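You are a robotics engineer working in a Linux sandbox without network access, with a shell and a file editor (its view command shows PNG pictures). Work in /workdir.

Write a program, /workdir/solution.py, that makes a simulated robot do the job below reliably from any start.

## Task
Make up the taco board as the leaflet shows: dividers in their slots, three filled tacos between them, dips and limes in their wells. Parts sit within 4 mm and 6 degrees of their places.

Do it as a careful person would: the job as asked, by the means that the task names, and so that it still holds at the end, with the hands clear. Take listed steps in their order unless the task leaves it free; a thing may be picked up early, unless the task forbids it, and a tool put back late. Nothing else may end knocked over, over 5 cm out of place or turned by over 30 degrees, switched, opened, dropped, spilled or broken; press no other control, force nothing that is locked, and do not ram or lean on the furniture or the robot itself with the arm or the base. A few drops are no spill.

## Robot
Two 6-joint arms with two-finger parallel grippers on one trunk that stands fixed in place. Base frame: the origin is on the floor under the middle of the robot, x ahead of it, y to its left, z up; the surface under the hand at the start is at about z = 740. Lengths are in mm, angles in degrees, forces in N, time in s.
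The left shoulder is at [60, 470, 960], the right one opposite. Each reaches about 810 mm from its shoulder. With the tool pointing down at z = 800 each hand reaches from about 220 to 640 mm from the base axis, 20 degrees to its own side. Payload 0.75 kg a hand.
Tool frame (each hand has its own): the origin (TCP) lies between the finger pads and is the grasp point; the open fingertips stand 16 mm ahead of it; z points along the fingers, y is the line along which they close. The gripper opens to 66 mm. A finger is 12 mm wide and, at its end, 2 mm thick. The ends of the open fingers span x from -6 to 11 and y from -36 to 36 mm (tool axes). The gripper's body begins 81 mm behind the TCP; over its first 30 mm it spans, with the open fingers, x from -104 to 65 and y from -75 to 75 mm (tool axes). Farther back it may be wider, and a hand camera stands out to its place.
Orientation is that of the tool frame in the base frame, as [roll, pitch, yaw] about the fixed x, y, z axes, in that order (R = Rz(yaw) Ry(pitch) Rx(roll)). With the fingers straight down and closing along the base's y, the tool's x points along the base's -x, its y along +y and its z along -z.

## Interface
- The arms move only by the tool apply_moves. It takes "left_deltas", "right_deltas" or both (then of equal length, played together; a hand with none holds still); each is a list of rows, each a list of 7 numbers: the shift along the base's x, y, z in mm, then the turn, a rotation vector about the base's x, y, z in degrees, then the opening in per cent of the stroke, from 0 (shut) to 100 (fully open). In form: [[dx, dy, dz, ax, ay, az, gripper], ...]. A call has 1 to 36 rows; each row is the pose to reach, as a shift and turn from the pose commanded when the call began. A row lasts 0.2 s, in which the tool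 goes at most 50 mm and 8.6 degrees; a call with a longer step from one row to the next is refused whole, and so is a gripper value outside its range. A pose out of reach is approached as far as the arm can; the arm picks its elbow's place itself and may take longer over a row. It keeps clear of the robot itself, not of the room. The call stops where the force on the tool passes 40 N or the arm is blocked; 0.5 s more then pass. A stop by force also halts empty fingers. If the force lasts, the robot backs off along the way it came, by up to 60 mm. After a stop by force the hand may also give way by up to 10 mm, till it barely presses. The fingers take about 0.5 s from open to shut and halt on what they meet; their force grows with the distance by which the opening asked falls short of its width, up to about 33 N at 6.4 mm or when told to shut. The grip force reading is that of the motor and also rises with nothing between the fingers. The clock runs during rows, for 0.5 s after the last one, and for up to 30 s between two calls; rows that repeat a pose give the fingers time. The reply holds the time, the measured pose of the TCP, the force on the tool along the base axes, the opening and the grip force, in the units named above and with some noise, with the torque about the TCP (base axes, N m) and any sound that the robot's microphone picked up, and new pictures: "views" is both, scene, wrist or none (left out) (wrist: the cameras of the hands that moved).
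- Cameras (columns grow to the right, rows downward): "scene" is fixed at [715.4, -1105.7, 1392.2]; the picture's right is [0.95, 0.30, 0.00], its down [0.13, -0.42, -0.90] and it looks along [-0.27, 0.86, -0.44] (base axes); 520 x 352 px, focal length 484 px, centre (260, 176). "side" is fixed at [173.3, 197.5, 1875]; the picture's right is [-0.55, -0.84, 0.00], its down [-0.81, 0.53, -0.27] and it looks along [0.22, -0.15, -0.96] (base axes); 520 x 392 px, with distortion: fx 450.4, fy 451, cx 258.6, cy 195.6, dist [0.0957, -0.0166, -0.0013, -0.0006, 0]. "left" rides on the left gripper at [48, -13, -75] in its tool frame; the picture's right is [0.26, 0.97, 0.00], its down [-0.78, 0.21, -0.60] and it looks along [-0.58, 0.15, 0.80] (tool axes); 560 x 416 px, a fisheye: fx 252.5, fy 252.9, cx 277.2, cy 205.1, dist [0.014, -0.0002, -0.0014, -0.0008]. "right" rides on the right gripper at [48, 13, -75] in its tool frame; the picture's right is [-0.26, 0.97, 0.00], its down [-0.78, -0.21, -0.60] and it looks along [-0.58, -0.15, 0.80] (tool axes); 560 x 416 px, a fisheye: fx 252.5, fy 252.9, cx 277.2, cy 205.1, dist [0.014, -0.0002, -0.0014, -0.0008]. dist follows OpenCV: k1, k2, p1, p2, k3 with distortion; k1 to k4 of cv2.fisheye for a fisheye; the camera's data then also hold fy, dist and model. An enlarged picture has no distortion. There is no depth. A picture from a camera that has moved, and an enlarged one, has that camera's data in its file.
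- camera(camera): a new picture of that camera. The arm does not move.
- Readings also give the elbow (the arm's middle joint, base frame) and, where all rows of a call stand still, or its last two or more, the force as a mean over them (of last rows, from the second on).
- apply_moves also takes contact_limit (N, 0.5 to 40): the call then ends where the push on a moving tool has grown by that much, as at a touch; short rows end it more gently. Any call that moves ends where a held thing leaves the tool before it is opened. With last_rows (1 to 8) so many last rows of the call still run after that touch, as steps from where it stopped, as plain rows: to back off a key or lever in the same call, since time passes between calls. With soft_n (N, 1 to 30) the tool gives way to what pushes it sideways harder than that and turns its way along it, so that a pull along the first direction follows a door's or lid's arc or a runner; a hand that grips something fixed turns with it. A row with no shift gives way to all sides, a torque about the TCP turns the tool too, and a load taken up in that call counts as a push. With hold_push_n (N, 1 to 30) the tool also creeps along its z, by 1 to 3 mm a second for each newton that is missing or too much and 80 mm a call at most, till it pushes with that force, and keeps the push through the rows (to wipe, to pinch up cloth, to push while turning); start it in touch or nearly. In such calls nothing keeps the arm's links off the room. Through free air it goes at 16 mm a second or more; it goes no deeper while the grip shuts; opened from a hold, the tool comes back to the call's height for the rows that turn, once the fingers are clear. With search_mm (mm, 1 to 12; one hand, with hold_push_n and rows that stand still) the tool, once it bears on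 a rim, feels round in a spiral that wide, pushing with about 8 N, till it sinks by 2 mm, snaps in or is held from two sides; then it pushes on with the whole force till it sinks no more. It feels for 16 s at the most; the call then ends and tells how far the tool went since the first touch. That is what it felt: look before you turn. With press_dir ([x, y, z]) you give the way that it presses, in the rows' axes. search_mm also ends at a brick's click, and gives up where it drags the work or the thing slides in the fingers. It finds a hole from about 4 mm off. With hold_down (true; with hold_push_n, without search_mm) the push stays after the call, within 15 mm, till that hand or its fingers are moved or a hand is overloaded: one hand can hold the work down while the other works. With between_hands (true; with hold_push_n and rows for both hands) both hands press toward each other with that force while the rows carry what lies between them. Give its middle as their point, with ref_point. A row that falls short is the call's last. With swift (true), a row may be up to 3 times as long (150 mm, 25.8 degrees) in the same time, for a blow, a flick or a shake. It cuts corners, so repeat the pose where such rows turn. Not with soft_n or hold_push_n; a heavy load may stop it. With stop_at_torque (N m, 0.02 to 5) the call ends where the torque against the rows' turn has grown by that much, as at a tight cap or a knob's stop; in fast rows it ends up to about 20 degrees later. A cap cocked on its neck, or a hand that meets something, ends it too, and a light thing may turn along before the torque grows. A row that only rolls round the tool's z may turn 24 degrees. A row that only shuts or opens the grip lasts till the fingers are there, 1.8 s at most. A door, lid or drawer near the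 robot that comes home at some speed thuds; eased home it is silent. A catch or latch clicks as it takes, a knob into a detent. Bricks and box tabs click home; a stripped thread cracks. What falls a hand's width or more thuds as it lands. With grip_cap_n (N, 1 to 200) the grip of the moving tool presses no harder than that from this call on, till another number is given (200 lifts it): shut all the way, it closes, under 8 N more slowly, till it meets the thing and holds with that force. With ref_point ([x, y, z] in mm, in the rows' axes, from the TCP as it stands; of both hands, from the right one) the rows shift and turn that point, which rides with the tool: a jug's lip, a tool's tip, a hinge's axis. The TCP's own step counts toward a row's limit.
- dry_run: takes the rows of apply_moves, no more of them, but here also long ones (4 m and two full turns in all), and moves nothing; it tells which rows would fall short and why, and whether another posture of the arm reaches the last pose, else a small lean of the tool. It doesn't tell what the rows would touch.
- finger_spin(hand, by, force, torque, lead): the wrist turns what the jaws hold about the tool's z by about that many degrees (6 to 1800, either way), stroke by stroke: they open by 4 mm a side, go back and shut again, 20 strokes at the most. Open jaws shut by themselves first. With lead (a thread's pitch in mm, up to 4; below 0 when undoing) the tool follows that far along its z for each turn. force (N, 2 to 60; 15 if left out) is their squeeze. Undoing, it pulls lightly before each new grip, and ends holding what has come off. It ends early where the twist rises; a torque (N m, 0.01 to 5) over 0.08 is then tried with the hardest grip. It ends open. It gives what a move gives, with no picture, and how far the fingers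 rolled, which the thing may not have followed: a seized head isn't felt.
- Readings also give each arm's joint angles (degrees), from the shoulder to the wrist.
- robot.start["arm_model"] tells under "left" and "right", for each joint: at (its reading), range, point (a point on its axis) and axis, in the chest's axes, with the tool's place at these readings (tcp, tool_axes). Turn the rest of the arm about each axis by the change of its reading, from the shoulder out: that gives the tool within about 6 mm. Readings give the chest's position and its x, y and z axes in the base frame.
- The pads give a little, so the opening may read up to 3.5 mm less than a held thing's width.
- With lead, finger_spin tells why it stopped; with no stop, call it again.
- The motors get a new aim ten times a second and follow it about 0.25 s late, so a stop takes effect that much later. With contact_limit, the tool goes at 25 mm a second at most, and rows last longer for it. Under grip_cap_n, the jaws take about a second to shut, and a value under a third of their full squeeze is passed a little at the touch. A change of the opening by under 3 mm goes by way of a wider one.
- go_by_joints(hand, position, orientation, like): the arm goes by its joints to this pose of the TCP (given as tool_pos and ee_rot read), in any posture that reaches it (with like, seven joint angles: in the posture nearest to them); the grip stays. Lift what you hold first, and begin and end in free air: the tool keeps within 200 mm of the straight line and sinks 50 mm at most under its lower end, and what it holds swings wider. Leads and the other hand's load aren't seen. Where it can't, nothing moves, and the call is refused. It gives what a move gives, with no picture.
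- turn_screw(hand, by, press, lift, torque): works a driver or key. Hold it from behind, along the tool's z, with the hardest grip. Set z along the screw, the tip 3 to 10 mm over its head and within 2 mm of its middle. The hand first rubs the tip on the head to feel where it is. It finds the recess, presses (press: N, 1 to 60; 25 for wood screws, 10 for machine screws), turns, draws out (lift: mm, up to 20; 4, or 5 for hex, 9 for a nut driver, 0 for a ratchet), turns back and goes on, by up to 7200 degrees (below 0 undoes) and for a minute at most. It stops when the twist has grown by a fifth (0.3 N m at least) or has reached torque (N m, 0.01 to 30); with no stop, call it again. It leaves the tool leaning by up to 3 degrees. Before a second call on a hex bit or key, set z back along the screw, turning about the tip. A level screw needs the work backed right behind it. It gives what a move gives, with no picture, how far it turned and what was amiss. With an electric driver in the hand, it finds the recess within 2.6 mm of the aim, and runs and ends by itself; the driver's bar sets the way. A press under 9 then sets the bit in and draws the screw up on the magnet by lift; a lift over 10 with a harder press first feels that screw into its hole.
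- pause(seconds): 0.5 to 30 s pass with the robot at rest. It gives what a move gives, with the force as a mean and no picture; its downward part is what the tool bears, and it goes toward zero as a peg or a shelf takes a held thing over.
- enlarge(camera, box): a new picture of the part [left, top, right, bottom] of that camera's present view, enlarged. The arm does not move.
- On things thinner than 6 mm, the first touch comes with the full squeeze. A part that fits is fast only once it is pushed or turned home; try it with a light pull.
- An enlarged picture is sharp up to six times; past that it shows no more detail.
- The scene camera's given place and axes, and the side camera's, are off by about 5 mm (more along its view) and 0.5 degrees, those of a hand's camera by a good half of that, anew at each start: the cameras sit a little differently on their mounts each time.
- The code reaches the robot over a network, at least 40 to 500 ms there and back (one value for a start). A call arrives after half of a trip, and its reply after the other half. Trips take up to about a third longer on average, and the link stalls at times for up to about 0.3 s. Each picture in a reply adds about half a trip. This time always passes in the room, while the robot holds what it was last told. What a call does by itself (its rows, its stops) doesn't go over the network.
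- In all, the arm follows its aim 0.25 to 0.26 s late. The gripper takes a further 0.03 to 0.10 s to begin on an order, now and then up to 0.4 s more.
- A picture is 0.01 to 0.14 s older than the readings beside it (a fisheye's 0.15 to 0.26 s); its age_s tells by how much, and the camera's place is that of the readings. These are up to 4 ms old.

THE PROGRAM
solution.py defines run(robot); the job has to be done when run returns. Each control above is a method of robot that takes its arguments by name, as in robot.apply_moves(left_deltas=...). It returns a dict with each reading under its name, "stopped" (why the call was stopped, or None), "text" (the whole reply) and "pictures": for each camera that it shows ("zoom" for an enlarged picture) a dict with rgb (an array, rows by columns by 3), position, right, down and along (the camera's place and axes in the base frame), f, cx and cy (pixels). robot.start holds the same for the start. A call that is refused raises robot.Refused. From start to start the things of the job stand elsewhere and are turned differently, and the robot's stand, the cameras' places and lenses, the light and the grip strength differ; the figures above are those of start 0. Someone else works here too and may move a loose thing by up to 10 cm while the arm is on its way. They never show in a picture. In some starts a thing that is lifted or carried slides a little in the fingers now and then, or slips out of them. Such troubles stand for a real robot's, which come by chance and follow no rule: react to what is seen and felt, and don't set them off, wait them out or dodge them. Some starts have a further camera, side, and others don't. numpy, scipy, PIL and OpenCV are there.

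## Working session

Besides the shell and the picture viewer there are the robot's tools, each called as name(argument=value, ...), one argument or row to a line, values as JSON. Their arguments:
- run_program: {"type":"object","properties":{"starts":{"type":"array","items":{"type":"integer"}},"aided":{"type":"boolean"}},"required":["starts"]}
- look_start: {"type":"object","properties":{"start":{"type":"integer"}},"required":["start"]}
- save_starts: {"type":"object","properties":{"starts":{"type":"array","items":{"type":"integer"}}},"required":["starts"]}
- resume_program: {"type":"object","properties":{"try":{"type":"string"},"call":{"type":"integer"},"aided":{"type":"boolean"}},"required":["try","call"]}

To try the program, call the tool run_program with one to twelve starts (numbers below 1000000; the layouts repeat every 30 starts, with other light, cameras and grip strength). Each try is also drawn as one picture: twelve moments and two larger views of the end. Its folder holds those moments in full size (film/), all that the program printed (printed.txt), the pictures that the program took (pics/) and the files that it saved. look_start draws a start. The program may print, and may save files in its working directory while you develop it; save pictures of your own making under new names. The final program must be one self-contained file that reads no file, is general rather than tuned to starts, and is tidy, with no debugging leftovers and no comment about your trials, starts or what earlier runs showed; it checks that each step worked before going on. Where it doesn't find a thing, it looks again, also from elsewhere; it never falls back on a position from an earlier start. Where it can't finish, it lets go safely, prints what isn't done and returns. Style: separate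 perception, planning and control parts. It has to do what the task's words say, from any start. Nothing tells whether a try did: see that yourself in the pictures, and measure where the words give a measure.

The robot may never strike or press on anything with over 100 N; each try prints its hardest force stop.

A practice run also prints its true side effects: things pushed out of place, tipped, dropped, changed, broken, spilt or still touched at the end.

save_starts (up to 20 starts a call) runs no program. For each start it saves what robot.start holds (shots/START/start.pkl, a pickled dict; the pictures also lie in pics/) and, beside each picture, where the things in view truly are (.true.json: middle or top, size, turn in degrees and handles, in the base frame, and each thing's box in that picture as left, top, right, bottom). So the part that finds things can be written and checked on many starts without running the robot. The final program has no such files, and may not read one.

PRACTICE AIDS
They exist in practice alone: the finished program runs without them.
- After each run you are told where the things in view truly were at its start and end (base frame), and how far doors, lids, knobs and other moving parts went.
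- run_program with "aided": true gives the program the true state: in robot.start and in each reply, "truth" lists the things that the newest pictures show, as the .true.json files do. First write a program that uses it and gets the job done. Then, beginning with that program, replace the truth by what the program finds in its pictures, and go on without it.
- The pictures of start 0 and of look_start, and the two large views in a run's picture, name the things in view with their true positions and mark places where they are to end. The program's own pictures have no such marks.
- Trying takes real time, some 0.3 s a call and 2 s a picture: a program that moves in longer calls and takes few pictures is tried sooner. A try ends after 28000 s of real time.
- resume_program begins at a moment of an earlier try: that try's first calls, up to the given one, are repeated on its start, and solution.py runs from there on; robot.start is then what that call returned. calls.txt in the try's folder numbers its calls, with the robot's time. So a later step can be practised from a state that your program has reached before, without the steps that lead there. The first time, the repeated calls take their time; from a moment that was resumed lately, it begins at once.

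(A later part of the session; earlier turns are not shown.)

run_program(
  starts=[384,355,359,364,349,332,335,337,343,330,342,331],
)

```text
start 384: the program ran to its end; ended at 1846 s after 463 calls; force stops 0; side effects: none; picture: runs/035_start384/film.png
truly, at the start (base frame, mm): taco board middle [553.0, 147.0, 752.0], turned -89.0 degrees; taco divider middle [409.0, 568.0, 766.0], turned -90.0 degrees; taco divider middle [409.0, 508.0, 766.0], turned -90.0 degrees; taco divider middle [409.0, 448.0, 766.0], turned -90.0 degrees; taco divider middle [409.0, 388.0, 766.0], turned -90.0 degrees; stand-up shell middle [377.0, 670.0, 770.0], turned -68.0 degrees; taco meat portion middle [602.0, -112.0, 754.0], turned 4.0 degrees; cheese stick middle [479.0, -78.0, 750.0], turned -90.0 degrees; tomato slice middle [333.0, 213.0, 746.0], turned 111.0 degrees; stand-up shell middle [569.0, 478.0, 774.0], turned -90.0 degrees; taco meat portion middle [745.0, -230.0, 750.0], turned -152.0 degrees; cheese stick middle [331.0, 107.0, 746.0], turned -21.0 degrees; avocado slice middle [379.0, -134.0, 750.0], turned -90.0 degrees; stand-up shell middle [553.0, 401.0, 774.0], turned -102.0 degrees; taco meat portion middle [538.0, -166.0, 754.0], turned 16.0 degrees; cheese stick middle [443.0, -195.0, 750.0], turned 105.0 degrees
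truly, at the end (base frame, mm): taco board middle [555.0, 146.0, 752.0], turned -89.0 degrees; taco divider middle [585.0, 283.0, 776.0], turned -89.0 degrees; taco divider middle [587.0, 147.0, 776.0], turned -89.0 degrees; taco divider middle [590.0, 80.0, 776.0], turned 92.0 degrees; taco divider middle [586.0, 215.0, 776.0], turned -89.0 degrees; stand-up shell middle [590.0, 113.0, 794.0], turned -87.0 degrees; taco meat portion middle [586.0, 183.0, 777.0], turned -89.0 degrees; cheese stick middle [590.0, 111.0, 793.0], turned 93.0 degrees; tomato slice middle [586.0, 248.0, 805.0], turned -89.0 degrees; stand-up shell middle [587.0, 182.0, 794.0], turned -88.0 degrees; taco meat portion middle [588.0, 114.0, 777.0], turned 93.0 degrees; cheese stick middle [585.0, 248.0, 793.0], turned 93.0 degrees; avocado slice middle [586.0, 181.0, 805.0], turned -89.0 degrees; stand-up shell middle [585.0, 248.0, 794.0], turned -89.0 degrees; taco meat portion middle [585.0, 250.0, 777.0], turned 91.0 degrees; cheese stick middle [588.0, 180.0, 793.0], turned -85.0 degrees

start 355: the program ran to its end; ended at 1997 s after 502 calls; force stops 0; side effects: none; picture: runs/035_start355/film.png
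truly, at the start (base frame, mm): taco board middle [500.0, 107.0, 752.0], turned -88.0 degrees; taco divider middle [409.0, 518.0, 766.0], turned -90.0 degrees; taco divider middle [409.0, 458.0, 766.0], turned -90.0 degrees; taco divider middle [409.0, 398.0, 766.0], turned -90.0 degrees; taco divider middle [436.0, 336.0, 766.0], turned 79.0 degrees; stand-up shell middle [569.0, 513.0, 774.0], turned -90.0 degrees; taco meat portion middle [564.0, -85.0, 754.0], turned -88.0 degrees; cheese stick middle [322.0, 9.0, 746.0], turned -19.0 degrees; tomato slice middle [470.0, -282.0, 750.0], turned 151.0 degrees; stand-up shell middle [569.0, 428.0, 774.0], turned -90.0 degrees; taco meat portion middle [597.0, -164.0, 754.0], turned -90.0 degrees; cheese stick middle [479.0, -164.0, 750.0], turned -90.0 degrees; avocado slice middle [386.0, -189.0, 750.0], turned 65.0 degrees; stand-up shell middle [569.0, 343.0, 774.0], turned -90.0 degrees; taco meat portion middle [597.0, -220.0, 754.0], turned -90.0 degrees; cheese stick middle [479.0, -220.0, 750.0], turned -90.0 degrees
truly, at the end (base frame, mm): taco board middle [501.0, 106.0, 752.0], turned -88.0 degrees; taco divider middle [536.0, 40.0, 776.0], turned 92.0 degrees; taco divider middle [531.0, 175.0, 776.0], turned -88.0 degrees; taco divider middle [534.0, 108.0, 776.0], turned -88.0 degrees; taco divider middle [528.0, 244.0, 776.0], turned 92.0 degrees; stand-up shell middle [531.0, 141.0, 794.0], turned -84.0 degrees; taco meat portion middle [537.0, 74.0, 777.0], turned 92.0 degrees; cheese stick middle [529.0, 209.0, 793.0], turned 92.0 degrees; tomato slice middle [529.0, 210.0, 805.0], turned -88.0 degrees; stand-up shell middle [529.0, 210.0, 794.0], turned -88.0 degrees; taco meat portion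 middle [531.0, 141.0, 777.0], turned 97.0 degrees; cheese stick middle [536.0, 72.0, 793.0], turned 90.0 degrees; avocado slice middle [532.0, 141.0, 805.0], turned -87.0 degrees; stand-up shell middle [536.0, 74.0, 794.0], turned -88.0 degrees; taco meat portion middle [528.0, 209.0, 777.0], turned 92.0 degrees; cheese stick middle [531.0, 141.0, 793.0], turned 94.0 degrees

start 359: the program ran to its end; ended at 1512 s after 386 calls; force stops 0; side effects: tb topping1 on the floor; picture: runs/035_start359/film.png
truly, at the start (base frame, mm): taco board middle [468.0, 159.0, 752.0], turned -89.0 degrees; taco divider middle [359.0, 568.0, 766.0], turned -90.0 degrees; taco divider middle [359.0, 508.0, 766.0], turned -90.0 degrees; taco divider middle [359.0, 448.0, 766.0], turned -90.0 degrees; taco divider middle [359.0, 388.0, 766.0], turned -90.0 degrees; stand-up shell middle [418.0, 688.0, 770.0], turned 72.0 degrees; taco meat portion middle [547.0, -78.0, 754.0], turned -90.0 degrees; cheese stick middle [696.0, -154.0, 746.0], turned -107.0 degrees; tomato slice middle [284.0, 262.0, 746.0], turned 168.0 degrees; stand-up shell middle [601.0, 424.0, 774.0], turned 0.0 degrees; taco meat portion middle [547.0, -134.0, 754.0], turned -90.0 degrees; cheese stick middle [398.0, -86.0, 750.0], turned 162.0 degrees; avocado slice middle [243.0, -338.0, 746.0], turned -168.0 degrees; stand-up shell middle [490.0, 406.0, 774.0], turned 85.0 degrees; taco meat portion middle [547.0, -190.0, 754.0], turned -90.0 degrees; cheese stick middle [460.0, -126.0, 750.0], turned -5.0 degrees
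truly, at the end (base frame, mm): taco board middle [468.0, 159.0, 752.0], turned -89.0 degrees; taco divider middle [501.0, 227.0, 776.0], turned -89.0 degrees; taco divider middle [500.0, 295.0, 776.0], turned -89.0 degrees; taco divider middle [502.0, 92.0, 776.0], turned -89.0 degrees; taco divider middle [502.0, 159.0, 776.0], turned -89.0 degrees; stand-up shell middle [500.0, 193.0, 794.0], turned 91.0 degrees; taco meat portion middle [501.0, 124.0, 777.0], turned -89.0 degrees; cheese stick middle [502.0, 125.0, 793.0], turned -89.0 degrees; tomato slice middle [498.0, 261.0, 805.0], turned -89.0 degrees; stand-up shell middle [502.0, 124.0, 794.0], turned 91.0 degrees; taco meat portion middle [498.0, 261.0, 777.0], turned -90.0 degrees; cheese stick middle [500.0, 261.0, 793.0], turned -89.0 degrees; avocado slice middle [173.0, -280.0, 6.0], turned 120.0 degrees; stand-up shell middle [498.0, 261.0, 794.0], turned 91.0 degrees; taco meat portion middle [501.0, 191.0, 777.0], turned -89.0 degrees; cheese stick middle [499.0, 194.0, 793.0], turned 89.0 degrees

start 364: the program ran to its end; ended at 1246 s after 343 calls; force stops 0; side effects: none; picture: runs/035_start364/film.png
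truly, at the start (base frame, mm): taco board middle [507.0, 212.0, 752.0], turned -90.0 degrees; taco divider middle [409.0, 618.0, 766.0], turned -90.0 degrees; taco divider middle [409.0, 558.0, 766.0], turned -90.0 degrees; taco divider middle [409.0, 498.0, 766.0], turned -90.0 degrees; taco divider middle [409.0, 438.0, 766.0], turned -90.0 degrees; stand-up shell middle [569.0, 613.0, 774.0], turned -90.0 degrees; taco meat portion middle [658.0, 62.0, 750.0], turned -179.0 degrees; cheese stick middle [479.0, -28.0, 750.0], turned -90.0 degrees; tomato slice middle [339.0, 144.0, 746.0], turned -168.0 degrees; stand-up shell middle [569.0, 528.0, 774.0], turned -90.0 degrees; taco meat portion middle [614.0, -40.0, 754.0], turned 61.0 degrees; cheese stick middle [479.0, -84.0, 750.0], turned -90.0 degrees; avocado slice middle [379.0, -84.0, 750.0], turned -90.0 degrees; stand-up shell middle [569.0, 443.0, 774.0], turned -90.0 degrees; taco meat portion middle [597.0, -140.0, 754.0], turned -90.0 degrees; cheese stick middle [479.0, -140.0, 750.0], turned -90.0 degrees
truly, at the end (base frame, mm): taco board middle [507.0, 212.0, 752.0], turned -90.0 degrees; taco divider middle [541.0, 144.0, 776.0], turned -90.0 degrees; taco divider middle [540.0, 212.0, 776.0], turned -90.0 degrees; taco divider middle [540.0, 348.0, 776.0], turned -90.0 degrees; taco divider middle [539.0, 279.0, 776.0], turned -90.0 degrees; stand-up shell middle [540.0, 178.0, 794.0], turned -89.0 degrees; taco meat portion middle [539.0, 178.0, 777.0], turned -88.0 degrees; cheese stick middle [542.0, 313.0, 793.0], turned -90.0 degrees; tomato slice middle [539.0, 312.0, 805.0], turned -89.0 degrees; stand-up shell middle [539.0, 247.0, 794.0], turned -89.0 degrees; taco meat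 portion middle [539.0, 247.0, 777.0], turned 92.0 degrees; cheese stick middle [540.0, 179.0, 793.0], turned -89.0 degrees; avocado slice middle [538.0, 246.0, 805.0], turned -89.0 degrees; stand-up shell middle [541.0, 312.0, 794.0], turned -90.0 degrees; taco meat portion middle [540.0, 311.0, 777.0], turned -91.0 degrees; cheese stick middle [540.0, 246.0, 793.0], turned -89.0 degrees

start 349: the program ran to its end; ended at 1694 s after 401 calls; force stops 0; side effects: none; picture: runs/035_start349/film.png
truly, at the start (base frame, mm): taco board middle [429.0, 100.0, 752.0], turned -93.0 degrees; taco divider middle [359.0, 518.0, 766.0], turned -90.0 degrees; taco divider middle [359.0, 458.0, 766.0], turned -90.0 degrees; taco divider middle [359.0, 398.0, 766.0], turned -90.0 degrees; taco divider middle [359.0, 338.0, 766.0], turned -90.0 degrees; stand-up shell middle [480.0, 527.0, 774.0], turned -90.0 degrees; taco meat portion middle [562.0, -113.0, 754.0], turned 101.0 degrees; cheese stick middle [547.0, -181.0, 750.0], turned -90.0 degrees; tomato slice middle [271.0, 50.0, 746.0], turned -23.0 degrees; stand-up shell middle [584.0, 494.0, 774.0], turned 4.0 degrees; taco meat portion middle [710.0, -181.0, 750.0], turned 24.0 degrees; cheese stick middle [429.0, -184.0, 750.0], turned -90.0 degrees; avocado slice middle [340.0, -139.0, 750.0], turned 174.0 degrees; stand-up shell middle [497.0, 341.0, 774.0], turned 55.0 degrees; taco meat portion middle [541.0, -280.0, 754.0], turned 2.0 degrees; cheese stick middle [429.0, -240.0, 750.0], turned -90.0 degrees
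truly, at the end (base frame, mm): taco board middle [428.0, 106.0, 752.0], turned -92.0 degrees; taco divider middle [461.0, 104.0, 776.0], turned -92.0 degrees; taco divider middle [464.0, 173.0, 776.0], turned -92.0 degrees; taco divider middle [467.0, 241.0, 776.0], turned -93.0 degrees; taco divider middle [458.0, 36.0, 776.0], turned -92.0 degrees; stand-up shell middle [464.0, 205.0, 794.0], turned -92.0 degrees; taco meat portion middle [462.0, 138.0, 777.0], turned -92.0 degrees; cheese stick middle [461.0, 70.0, 793.0], turned -92.0 degrees; tomato slice middle [464.0, 206.0, 805.0], turned -91.0 degrees; stand-up shell middle [461.0, 70.0, 794.0], turned -92.0 degrees; taco meat portion middle [461.0, 71.0, 777.0], turned -92.0 degrees; cheese stick middle [463.0, 140.0, 793.0], turned -93.0 degrees; avocado slice middle [462.0, 139.0, 805.0], turned -92.0 degrees; stand-up shell middle [463.0, 139.0, 794.0], turned 87.0 degrees; taco meat portion middle [466.0, 204.0, 777.0], turned 88.0 degrees; cheese stick middle [464.0, 208.0, 793.0], turned -92.0 degrees

start 332: the program ran to its end; ended at 1515 s after 428 calls; force stops 0; side effects: none; picture: runs/035_start332/film.png
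truly, at the start (base frame, mm): taco board middle [535.0, 106.0, 752.0], turned -91.0 degrees; taco divider middle [427.0, 501.0, 766.0], turned -74.0 degrees; taco divider middle [409.0, 458.0, 766.0], turned -90.0 degrees; taco divider middle [409.0, 398.0, 766.0], turned -90.0 degrees; taco divider middle [409.0, 338.0, 766.0], turned -90.0 degrees; stand-up shell middle [569.0, 513.0, 774.0], turned -90.0 degrees; taco meat portion middle [621.0, -135.0, 754.0], turned -92.0 degrees; cheese stick middle [479.0, -128.0, 750.0], turned -90.0 degrees; tomato slice middle [347.0, 98.0, 746.0], turned -149.0 degrees; stand-up shell middle [569.0, 428.0, 774.0], turned -90.0 degrees; taco meat portion middle [597.0, -184.0, 754.0], turned -90.0 degrees; cheese stick middle [460.0, -177.0, 750.0], turned 86.0 degrees; avocado slice middle [386.0, -209.0, 750.0], turned -176.0 degrees; stand-up shell middle [569.0, 343.0, 774.0], turned -90.0 degrees; taco meat portion middle [735.0, -248.0, 750.0], turned -172.0 degrees; cheese stick middle [479.0, -240.0, 750.0], turned -90.0 degrees
truly, at the end (base frame, mm): taco board middle [536.0, 106.0, 752.0], turned -91.0 degrees; taco divider middle [570.0, 105.0, 776.0], turned 88.0 degrees; taco divider middle [568.0, 37.0, 776.0], turned 89.0 degrees; taco divider middle [572.0, 241.0, 776.0], turned -91.0 degrees; taco divider middle [571.0, 172.0, 776.0], turned -91.0 degrees; stand-up shell middle [572.0, 207.0, 794.0], turned -90.0 degrees; taco meat portion middle [573.0, 140.0, 777.0], turned 88.0 degrees; cheese stick middle [571.0, 71.0, 793.0], turned 89.0 degrees; tomato slice middle [571.0, 207.0, 805.0], turned -91.0 degrees; stand-up shell middle [572.0, 138.0, 794.0], turned -92.0 degrees; taco meat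 portion middle [572.0, 207.0, 777.0], turned 92.0 degrees; cheese stick middle [572.0, 138.0, 793.0], turned -92.0 degrees; avocado slice middle [571.0, 139.0, 805.0], turned -92.0 degrees; stand-up shell middle [570.0, 71.0, 794.0], turned -91.0 degrees; taco meat portion middle [570.0, 72.0, 777.0], turned -91.0 degrees; cheese stick middle [573.0, 205.0, 793.0], turned 85.0 degrees

start 335: the program ran to its end; ended at 1779 s after 461 calls; force stops 0; side effects: tb topping2 on the floor; picture: runs/035_start335/film.png
truly, at the start (base frame, mm): taco board middle [505.0, 59.0, 752.0], turned -88.0 degrees; taco divider middle [409.0, 468.0, 766.0], turned -90.0 degrees; taco divider middle [409.0, 408.0, 766.0], turned -90.0 degrees; taco divider middle [434.0, 349.0, 766.0], turned -81.0 degrees; taco divider middle [409.0, 288.0, 766.0], turned -90.0 degrees; stand-up shell middle [569.0, 463.0, 774.0], turned -90.0 degrees; taco meat portion middle [758.0, -281.0, 750.0], turned 166.0 degrees; cheese stick middle [604.0, -187.0, 750.0], turned -114.0 degrees; tomato slice middle [368.0, -213.0, 750.0], turned 179.0 degrees; stand-up shell middle [569.0, 378.0, 774.0], turned -90.0 degrees; taco meat portion middle [442.0, -482.0, 750.0], turned 81.0 degrees; cheese stick middle [463.0, -203.0, 750.0], turned -23.0 degrees; avocado slice middle [335.0, 176.0, 746.0], turned -174.0 degrees; stand-up shell middle [561.0, 299.0, 774.0], turned -75.0 degrees; taco meat portion middle [597.0, -290.0, 754.0], turned -90.0 degrees; cheese stick middle [479.0, -290.0, 750.0], turned -90.0 degrees
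truly, at the end (base frame, mm): taco board middle [504.0, 59.0, 752.0], turned -88.0 degrees; taco divider middle [533.0, 195.0, 776.0], turned -88.0 degrees; taco divider middle [538.0, -8.0, 776.0], turned 92.0 degrees; taco divider middle [535.0, 127.0, 776.0], turned -88.0 degrees; taco divider middle [537.0, 60.0, 776.0], turned -88.0 degrees; stand-up shell middle [537.0, 162.0, 794.0], turned -88.0 degrees; taco meat portion middle [539.0, 25.0, 777.0], turned -88.0 degrees; cheese stick middle [540.0, 24.0, 793.0], turned -87.0 degrees; tomato slice middle [536.0, 162.0, 805.0], turned -87.0 degrees; stand-up shell middle [538.0, 95.0, 794.0], turned -88.0 degrees; taco meat portion middle [536.0, 95.0, 777.0], turned -88.0 degrees; cheese stick middle [537.0, 159.0, 793.0], turned 95.0 degrees; avocado slice middle [537.0, 95.0, 805.0], turned -88.0 degrees; stand-up shell middle [540.0, 25.0, 794.0], turned -88.0 degrees; taco meat portion middle [535.0, 161.0, 777.0], turned 91.0 degrees; cheese stick middle [539.0, 94.0, 793.0], turned 93.0 degrees

start 337: the program ran to its end; ended at 1316 s after 318 calls; force stops 0; side effects: none; picture: runs/035_start337/film.png
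truly, at the start (base frame, mm): taco board middle [399.0, 41.0, 752.0], turned -91.0 degrees; taco divider middle [295.0, 465.0, 766.0], turned -89.0 degrees; taco divider middle [285.0, 408.0, 766.0], turned -32.0 degrees; taco divider middle [298.0, 345.0, 766.0], turned -89.0 degrees; taco divider middle [299.0, 285.0, 766.0], turned -89.0 degrees; stand-up shell middle [340.0, 539.0, 770.0], turned 91.0 degrees; taco meat portion middle [503.0, -219.0, 754.0], turned 67.0 degrees; cheese stick middle [379.0, -178.0, 750.0], turned -90.0 degrees; tomato slice middle [267.0, -432.0, 746.0], turned 112.0 degrees; stand-up shell middle [424.0, 395.0, 774.0], turned 93.0 degrees; taco meat portion middle [618.0, -246.0, 750.0], turned -163.0 degrees; cheese stick middle [391.0, -241.0, 750.0], turned -42.0 degrees; avocado slice middle [279.0, -234.0, 750.0], turned -90.0 degrees; stand-up shell middle [459.0, 294.0, 774.0], turned -89.0 degrees; taco meat portion middle [552.0, 15.0, 750.0], turned -12.0 degrees; cheese stick middle [224.0, -87.0, 746.0], turned 133.0 degrees
truly, at the end (base frame, mm): taco board middle [399.0, 41.0, 752.0], turned -91.0 degrees; taco divider middle [429.0, -28.0, 776.0], turned 89.0 degrees; taco divider middle [431.0, 41.0, 776.0], turned -91.0 degrees; taco divider middle [435.0, 176.0, 776.0], turned -91.0 degrees; taco divider middle [433.0, 108.0, 776.0], turned -92.0 degrees; stand-up shell middle [431.0, 7.0, 794.0], turned 90.0 degrees; taco meat portion middle [434.0, 141.0, 777.0], turned -91.0 degrees; cheese stick middle [431.0, 72.0, 793.0], turned -91.0 degrees; tomato slice middle [431.0, 7.0, 805.0], turned -90.0 degrees; stand-up shell middle [434.0, 143.0, 794.0], turned 89.0 degrees; taco meat portion middle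 [432.0, 5.0, 777.0], turned 90.0 degrees; cheese stick middle [431.0, 6.0, 793.0], turned -90.0 degrees; avocado slice middle [432.0, 75.0, 805.0], turned -92.0 degrees; stand-up shell middle [432.0, 75.0, 794.0], turned -91.0 degrees; taco meat portion middle [432.0, 75.0, 777.0], turned -91.0 degrees; cheese stick middle [434.0, 143.0, 793.0], turned -90.0 degrees

start 343: the program ran to its end; ended at 1396 s after 341 calls; force stops 0; side effects: none; picture: runs/035_start343/film.png
truly, at the start (base frame, mm): taco board middle [454.0, 50.0, 752.0], turned -90.0 degrees; taco divider middle [381.0, 446.0, 766.0], turned -86.0 degrees; taco divider middle [359.0, 408.0, 766.0], turned -90.0 degrees; taco divider middle [359.0, 348.0, 766.0], turned -90.0 degrees; taco divider middle [359.0, 288.0, 766.0], turned -90.0 degrees; stand-up shell middle [519.0, 463.0, 774.0], turned -90.0 degrees; taco meat portion middle [547.0, -178.0, 754.0], turned -90.0 degrees; cheese stick middle [281.0, -10.0, 746.0], turned 91.0 degrees; tomato slice middle [240.0, -233.0, 746.0], turned -162.0 degrees; stand-up shell middle [519.0, 378.0, 774.0], turned -90.0 degrees; taco meat portion middle [547.0, -234.0, 754.0], turned -90.0 degrees; cheese stick middle [463.0, -222.0, 750.0], turned -165.0 degrees; avocado slice middle [418.0, -344.0, 750.0], turned -42.0 degrees; stand-up shell middle [519.0, 293.0, 774.0], turned -90.0 degrees; taco meat portion middle [547.0, -290.0, 754.0], turned -90.0 degrees; cheese stick middle [429.0, -290.0, 750.0], turned -90.0 degrees
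truly, at the end (base frame, mm): taco board middle [456.0, 49.0, 752.0], turned -91.0 degrees; taco divider middle [490.0, 48.0, 776.0], turned 89.0 degrees; taco divider middle [489.0, -20.0, 776.0], turned 89.0 degrees; taco divider middle [490.0, 184.0, 776.0], turned -91.0 degrees; taco divider middle [489.0, 116.0, 776.0], turned -91.0 degrees; stand-up shell middle [489.0, 151.0, 794.0], turned -90.0 degrees; taco meat portion middle [490.0, 14.0, 777.0], turned -91.0 degrees; cheese stick middle [488.0, 150.0, 793.0], turned 90.0 degrees; tomato slice middle [489.0, 14.0, 805.0], turned -90.0 degrees; stand-up shell middle [490.0, 83.0, 794.0], turned -90.0 degrees; taco meat portion middle [489.0, 84.0, 777.0], turned 89.0 degrees; cheese stick middle [489.0, 84.0, 793.0], turned -90.0 degrees; avocado slice middle [490.0, 82.0, 805.0], turned -91.0 degrees; stand-up shell middle [490.0, 14.0, 794.0], turned -90.0 degrees; taco meat portion middle [487.0, 152.0, 777.0], turned 89.0 degrees; cheese stick middle [490.0, 15.0, 793.0], turned -90.0 degrees

start 330: the program ran to its end; ended at 1455 s after 401 calls; force stops 0; side effects: none; picture: runs/035_start330/film.png
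truly, at the start (base frame, mm): taco board middle [451.0, 94.0, 752.0], turned -89.0 degrees; taco divider middle [359.0, 518.0, 766.0], turned -90.0 degrees; taco divider middle [359.0, 458.0, 766.0], turned -90.0 degrees; taco divider middle [359.0, 398.0, 766.0], turned -90.0 degrees; taco divider middle [359.0, 338.0, 766.0], turned -90.0 degrees; stand-up shell middle [546.0, 505.0, 774.0], turned 86.0 degrees; taco meat portion middle [547.0, -128.0, 754.0], turned -90.0 degrees; cheese stick middle [310.0, 12.0, 746.0], turned 180.0 degrees; tomato slice middle [608.0, 63.0, 746.0], turned 175.0 degrees; stand-up shell middle [519.0, 428.0, 774.0], turned -90.0 degrees; taco meat portion middle [547.0, -184.0, 754.0], turned -90.0 degrees; cheese stick middle [381.0, -184.0, 750.0], turned 111.0 degrees; avocado slice middle [258.0, -74.0, 746.0], turned -9.0 degrees; stand-up shell middle [519.0, 343.0, 774.0], turned -90.0 degrees; taco meat portion middle [547.0, -240.0, 754.0], turned -90.0 degrees; cheese stick middle [406.0, -309.0, 750.0], turned 27.0 degrees
truly, at the end (base frame, mm): taco board middle [453.0, 94.0, 752.0], turned -88.0 degrees; taco divider middle [483.0, 163.0, 776.0], turned -88.0 degrees; taco divider middle [482.0, 231.0, 776.0], turned -88.0 degrees; taco divider middle [485.0, 95.0, 776.0], turned -88.0 degrees; taco divider middle [487.0, 27.0, 776.0], turned -88.0 degrees; stand-up shell middle [483.0, 198.0, 794.0], turned 92.0 degrees; taco meat portion middle [486.0, 62.0, 777.0], turned -89.0 degrees; cheese stick middle [482.0, 197.0, 793.0], turned -89.0 degrees; tomato slice middle [486.0, 62.0, 804.0], turned -88.0 degrees; stand-up shell middle [485.0, 128.0, 794.0], turned -88.0 degrees; taco meat portion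 middle [485.0, 197.0, 777.0], turned 93.0 degrees; cheese stick middle [484.0, 129.0, 793.0], turned -88.0 degrees; avocado slice middle [485.0, 128.0, 805.0], turned -89.0 degrees; stand-up shell middle [486.0, 61.0, 794.0], turned -88.0 degrees; taco meat portion middle [485.0, 130.0, 777.0], turned 92.0 degrees; cheese stick middle [485.0, 62.0, 793.0], turned -86.0 degrees

start 342: the program ran to its end; ended at 1494 s after 366 calls; force stops 0; side effects: none; picture: runs/035_start342/film.png
truly, at the start (base frame, mm): taco board middle [424.0, 98.0, 752.0], turned -90.0 degrees; taco divider middle [359.0, 518.0, 766.0], turned -90.0 degrees; taco divider middle [359.0, 458.0, 766.0], turned -90.0 degrees; taco divider middle [359.0, 398.0, 766.0], turned -90.0 degrees; taco divider middle [390.0, 327.0, 766.0], turned -74.0 degrees; stand-up shell middle [519.0, 513.0, 774.0], turned -90.0 degrees; taco meat portion middle [596.0, -164.0, 754.0], turned 180.0 degrees; cheese stick middle [349.0, -416.0, 746.0], turned -33.0 degrees; tomato slice middle [267.0, -59.0, 746.0], turned 80.0 degrees; stand-up shell middle [336.0, 631.0, 770.0], turned 124.0 degrees; taco meat portion middle [611.0, 29.0, 750.0], turned -8.0 degrees; cheese stick middle [429.0, -184.0, 750.0], turned -90.0 degrees; avocado slice middle [329.0, -184.0, 750.0], turned -90.0 degrees; stand-up shell middle [519.0, 343.0, 774.0], turned -90.0 degrees; taco meat portion middle [535.0, -233.0, 754.0], turned -179.0 degrees; cheese stick middle [370.0, -126.0, 750.0], turned -99.0 degrees
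truly, at the end (base frame, mm): taco board middle [425.0, 99.0, 752.0], turned -89.0 degrees; taco divider middle [457.0, 235.0, 776.0], turned -89.0 degrees; taco divider middle [458.0, 166.0, 776.0], turned -89.0 degrees; taco divider middle [458.0, 99.0, 776.0], turned -89.0 degrees; taco divider middle [459.0, 31.0, 776.0], turned -89.0 degrees; stand-up shell middle [458.0, 201.0, 794.0], turned -89.0 degrees; taco meat portion middle [456.0, 134.0, 777.0], turned 91.0 degrees; cheese stick middle [459.0, 65.0, 793.0], turned 91.0 degrees; tomato slice middle [458.0, 201.0, 805.0], turned -89.0 degrees; stand-up shell middle [460.0, 66.0, 794.0], turned 91.0 degrees; taco meat portion middle [457.0, 66.0, 777.0], turned 92.0 degrees; cheese stick middle [458.0, 202.0, 793.0], turned -90.0 degrees; avocado slice middle [457.0, 133.0, 805.0], turned -90.0 degrees; stand-up shell middle [457.0, 134.0, 794.0], turned -89.0 degrees; taco meat portion middle [455.0, 203.0, 777.0], turned 91.0 degrees; cheese stick middle [457.0, 134.0, 793.0], turned -89.0 degrees

start 331: the program ran to its end; ended at 1732 s after 404 calls; force stops 0; side effects: none; picture: runs/035_start331/film.png
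truly, at the start (base frame, mm): taco board middle [388.0, 161.0, 752.0], turned -91.0 degrees; taco divider middle [309.0, 568.0, 766.0], turned -90.0 degrees; taco divider middle [318.0, 510.0, 766.0], turned 83.0 degrees; taco divider middle [309.0, 448.0, 766.0], turned -90.0 degrees; taco divider middle [309.0, 388.0, 766.0], turned -90.0 degrees; stand-up shell middle [311.0, 662.0, 770.0], turned 99.0 degrees; taco meat portion middle [553.0, 126.0, 750.0], turned 175.0 degrees; cheese stick middle [217.0, 18.0, 746.0], turned 147.0 degrees; tomato slice middle [239.0, 266.0, 746.0], turned 17.0 degrees; stand-up shell middle [469.0, 478.0, 774.0], turned -90.0 degrees; taco meat portion middle [497.0, -134.0, 754.0], turned -90.0 degrees; cheese stick middle [379.0, -134.0, 750.0], turned -90.0 degrees; avocado slice middle [284.0, -95.0, 750.0], turned -154.0 degrees; stand-up shell middle [469.0, 393.0, 774.0], turned -90.0 degrees; taco meat portion middle [535.0, -233.0, 754.0], turned -26.0 degrees; cheese stick middle [379.0, -190.0, 750.0], turned -90.0 degrees
truly, at the end (base frame, mm): taco board middle [388.0, 161.0, 752.0], turned -91.0 degrees; taco divider middle [420.0, 92.0, 776.0], turned -91.0 degrees; taco divider middle [421.0, 160.0, 776.0], turned 89.0 degrees; taco divider middle [422.0, 228.0, 776.0], turned -91.0 degrees; taco divider middle [424.0, 296.0, 776.0], turned -92.0 degrees; stand-up shell middle [420.0, 126.0, 794.0], turned 90.0 degrees; taco meat portion middle [423.0, 260.0, 777.0], turned -91.0 degrees; cheese stick middle [421.0, 262.0, 793.0], turned -90.0 degrees; tomato slice middle [421.0, 262.0, 805.0], turned -91.0 degrees; stand-up shell middle [423.0, 262.0, 794.0], turned -91.0 degrees; taco meat portion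 middle [420.0, 126.0, 777.0], turned -90.0 degrees; cheese stick middle [422.0, 195.0, 793.0], turned -91.0 degrees; avocado slice middle [421.0, 197.0, 805.0], turned -91.0 degrees; stand-up shell middle [422.0, 197.0, 794.0], turned -91.0 degrees; taco meat portion middle [423.0, 196.0, 777.0], turned -90.0 degrees; cheese stick middle [420.0, 125.0, 793.0], turned 90.0 degrees
```

```bash
cd /workdir; wc -l src/*; for d in runs/035_*; do echo "${d:14} $(grep -E 'PRINT|!!' $d/log.txt | cut -c1-90 | head -26 | tr '\n' '|')"; echo; done
```

```text
    93 src/a_geometry.py
   209 src/b_things.py
    86 src/c_arm.py
   357 src/d_perception.py
   466 src/d_scene.py
   510 src/e_planning.py
   147 src/f_control.py
   276 src/f_hand.py
   191 src/g_job.py
    70 src/z_dev.py
  2405 total
330 [211 770s] PRINT Looking again: the fingers missed the cheese.|[248 907s] PRINT Looking again: the avocado slice stands otherwise than expected.|[261 977s] PRINT Looking again: the tomato slice stands otherwise than expected.|[284 1083s] PRINT Looking again: the lime is not where it was expected.|[291 1112s] PRINT Looking again: the lime is not where it was expected.|[310 1184s]   !! right hand out of reach, approached as far as the arm can: row 11 (row 11|[366 1335s]   !! right hand out of reach, approached as far as the arm can: row 11 (row 11|[373 1357s] PRINT Looking again: the salsa dip can't be placed as it is held.|[401 1455s] PRINT The taco board is made up.|

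331 [206 749s] PRINT Looking again: the cheese stands otherwise than expected.|[208 763s] PRINT Looking again: the cheese stands otherwise than expected.|[252 930s] PRINT Looking again: the avocado slice stands otherwise than expected.|[264 999s] PRINT Looking again: the tomato slice stands otherwise than expected.|[272 1060s] PRINT Looking again: the tomato slice is not where it was expected.|[290 1189s] PRINT Looking again: the tomato slice is not where it was expected.|[294 1237s] PRINT Looking again: the tomato slice stands otherwise than expected.|[308 1343s] PRINT Looking again: the tomato slice is not where it was expected.|[385 1654s] PRINT Looking again: the cream dip is not where it was expected.|[404 1732s] PRINT The taco board is made up.|

332 [404 1420s]   !! stopped in row 10 (right hand): the held thing left the tool; the command|[406 1426s] PRINT Looking again: the cream dip slipped out of the fingers.|[428 1514s] PRINT The taco board is made up.|

335 [152 531s] PRINT Looking again: the shell stands otherwise than expected.|[177 609s] PRINT Looking again: the meat stands otherwise than expected.|[208 720s] PRINT Looking again: a shell is no longer in its place.|[253 904s] PRINT Looking again: the fingers missed the meat.|[318 1156s] PRINT Looking again: a shell is no longer in its place.|[364 1313s] PRINT Looking again: the tomato slice stands otherwise than expected.|[405 1484s]   !! heard: thud|[406 1488s] PRINT Looking again: the tomato slice is not where it was expected.|[421 1548s] PRINT Looking again: no tomato slice is in sight and in reach.|[434 1615s] PRINT Looking again: no tomato slice is in sight and in reach.|[447 1680s] PRINT Looking again: no tomato slice is in sight and in reach.|[461 1779s] PRINT Not in place: tomato slice, lime, lime,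 salsa dip, cream dip.|

337 [80 352s] PRINT Looking again: the shell stands otherwise than expected.|[136 563s] PRINT Looking again: the meat stands otherwise than expected.|[318 1316s] PRINT The taco board is made up.|

342 [168 717s]   !! stopped in row 20 (left hand): the held thing left the tool; the commanded|[170 724s] PRINT Looking again: the meat slipped out of the fingers.|[366 1494s] PRINT The taco board is made up.|

343 [341 1396s] PRINT The taco board is made up.|

349 [150 641s] PRINT Looking again: the meat is not where it was expected.|[171 760s] PRINT Looking again: the meat slipped out of the fingers.|[202 924s] PRINT Looking again: the cheese is not where it was expected.|[343 1474s] PRINT Looking again: the lime stands otherwise than expected.|[358 1526s] PRINT Looking again: the lime is not where it was expected.|[373 1588s] PRINT Looking again: the salsa dip stands otherwise than expected.|[401 1694s] PRINT The taco board is made up.|

355 [66 296s]   !! stopped in row 32 (left hand): the held thing left the tool; the commanded |[68 303s] PRINT Looking again: the divider slipped out of the fingers.|[171 720s] PRINT Looking again: the meat is not where it was expected.|[181 768s]   !! stopped in row 20 (right hand): the held thing left the tool; the commande|[183 774s] PRINT Looking again: the meat slipped out of the fingers.|[223 952s]   !! stopped in row 9 (right hand): the held thing left the tool; the commanded|[225 958s] PRINT Looking again: the meat slipped out of the fingers.|[325 1336s]   !! stopped in row 12 (left hand): the held thing left the tool; the commande|[327 1343s] PRINT Looking again: the cheese slipped out of the fingers.|[502 1997s] PRINT The taco board is made up.|

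359 [79 301s]   !! left hand out of reach, approached as far as the arm can: row 13 (row 13: t|[80 304s] PRINT Looking again: the left arm was held up on its way.|[167 594s] PRINT Looking again: a shell is no longer in its place.|[283 988s]   !! heard: thud / stopped in row 1 (right hand): the held thing left the tool;|[285 994s] PRINT Looking again: the avocado slice slipped out of the fingers.|[290 1047s] PRINT Looking again: the avocado slice is not where it was expected.|[305 1112s] PRINT Looking again: no avocado slice is in sight and in reach.|[318 1177s] PRINT Looking again: no avocado slice is in sight and in reach.|[331 1240s] PRINT Looking again: no avocado slice is in sight and in reach.|[345 1344s] PRINT Looking again: the avocado slice is not where it was expected.|[386 1512s] PRINT Not in place: avocado slice, lime, lime, salsa dip, cream dip.|

364 [123 457s] PRINT Looking again: the meat stands otherwise than expected.|[177 676s] PRINT Looking again: the cheese stands otherwise than expected.|[233 869s] PRINT Looking again: the avocado slice stands otherwise than expected.|[245 909s] PRINT Looking again: the tomato slice stands otherwise than expected.|[277 1025s] PRINT Looking again: the lime stands otherwise than expected.|[312 1143s] PRINT Looking again: the salsa dip stands otherwise than expected.|[343 1246s] PRINT The taco board is made up.|

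384 [77 328s] PRINT Looking again: the divider has slid in the fingers.|[112 451s] PRINT Looking again: the shell stands otherwise than expected.|[173 673s]   !! stopped in row 24 (left hand): the held thing left the tool; the commanded|[175 680s] PRINT Looking again: the meat slipped out of the fingers.|[196 778s]   !! right hand out of reach, approached as far as the arm can: row 4 (row 4: j|[204 821s] PRINT Looking again: the fingers missed the meat.|[277 1123s]   !! stopped in row 27 (left hand): the held thing left the tool; the commande|[279 1129s] PRINT Looking again: the cheese slipped out of the fingers.|[360 1463s] PRINT Looking again: the fingers missed the tomato slice.|[409 1628s] PRINT Looking again: no salsa dip is in sight and in reach.|[421 1677s] PRINT Looking again: no salsa dip is in sight and in reach.|[434 1732s] PRINT Looking again: no salsa dip is in sight and in reach.|[463 1846s] PRINT Not in place: salsa dip.|
```

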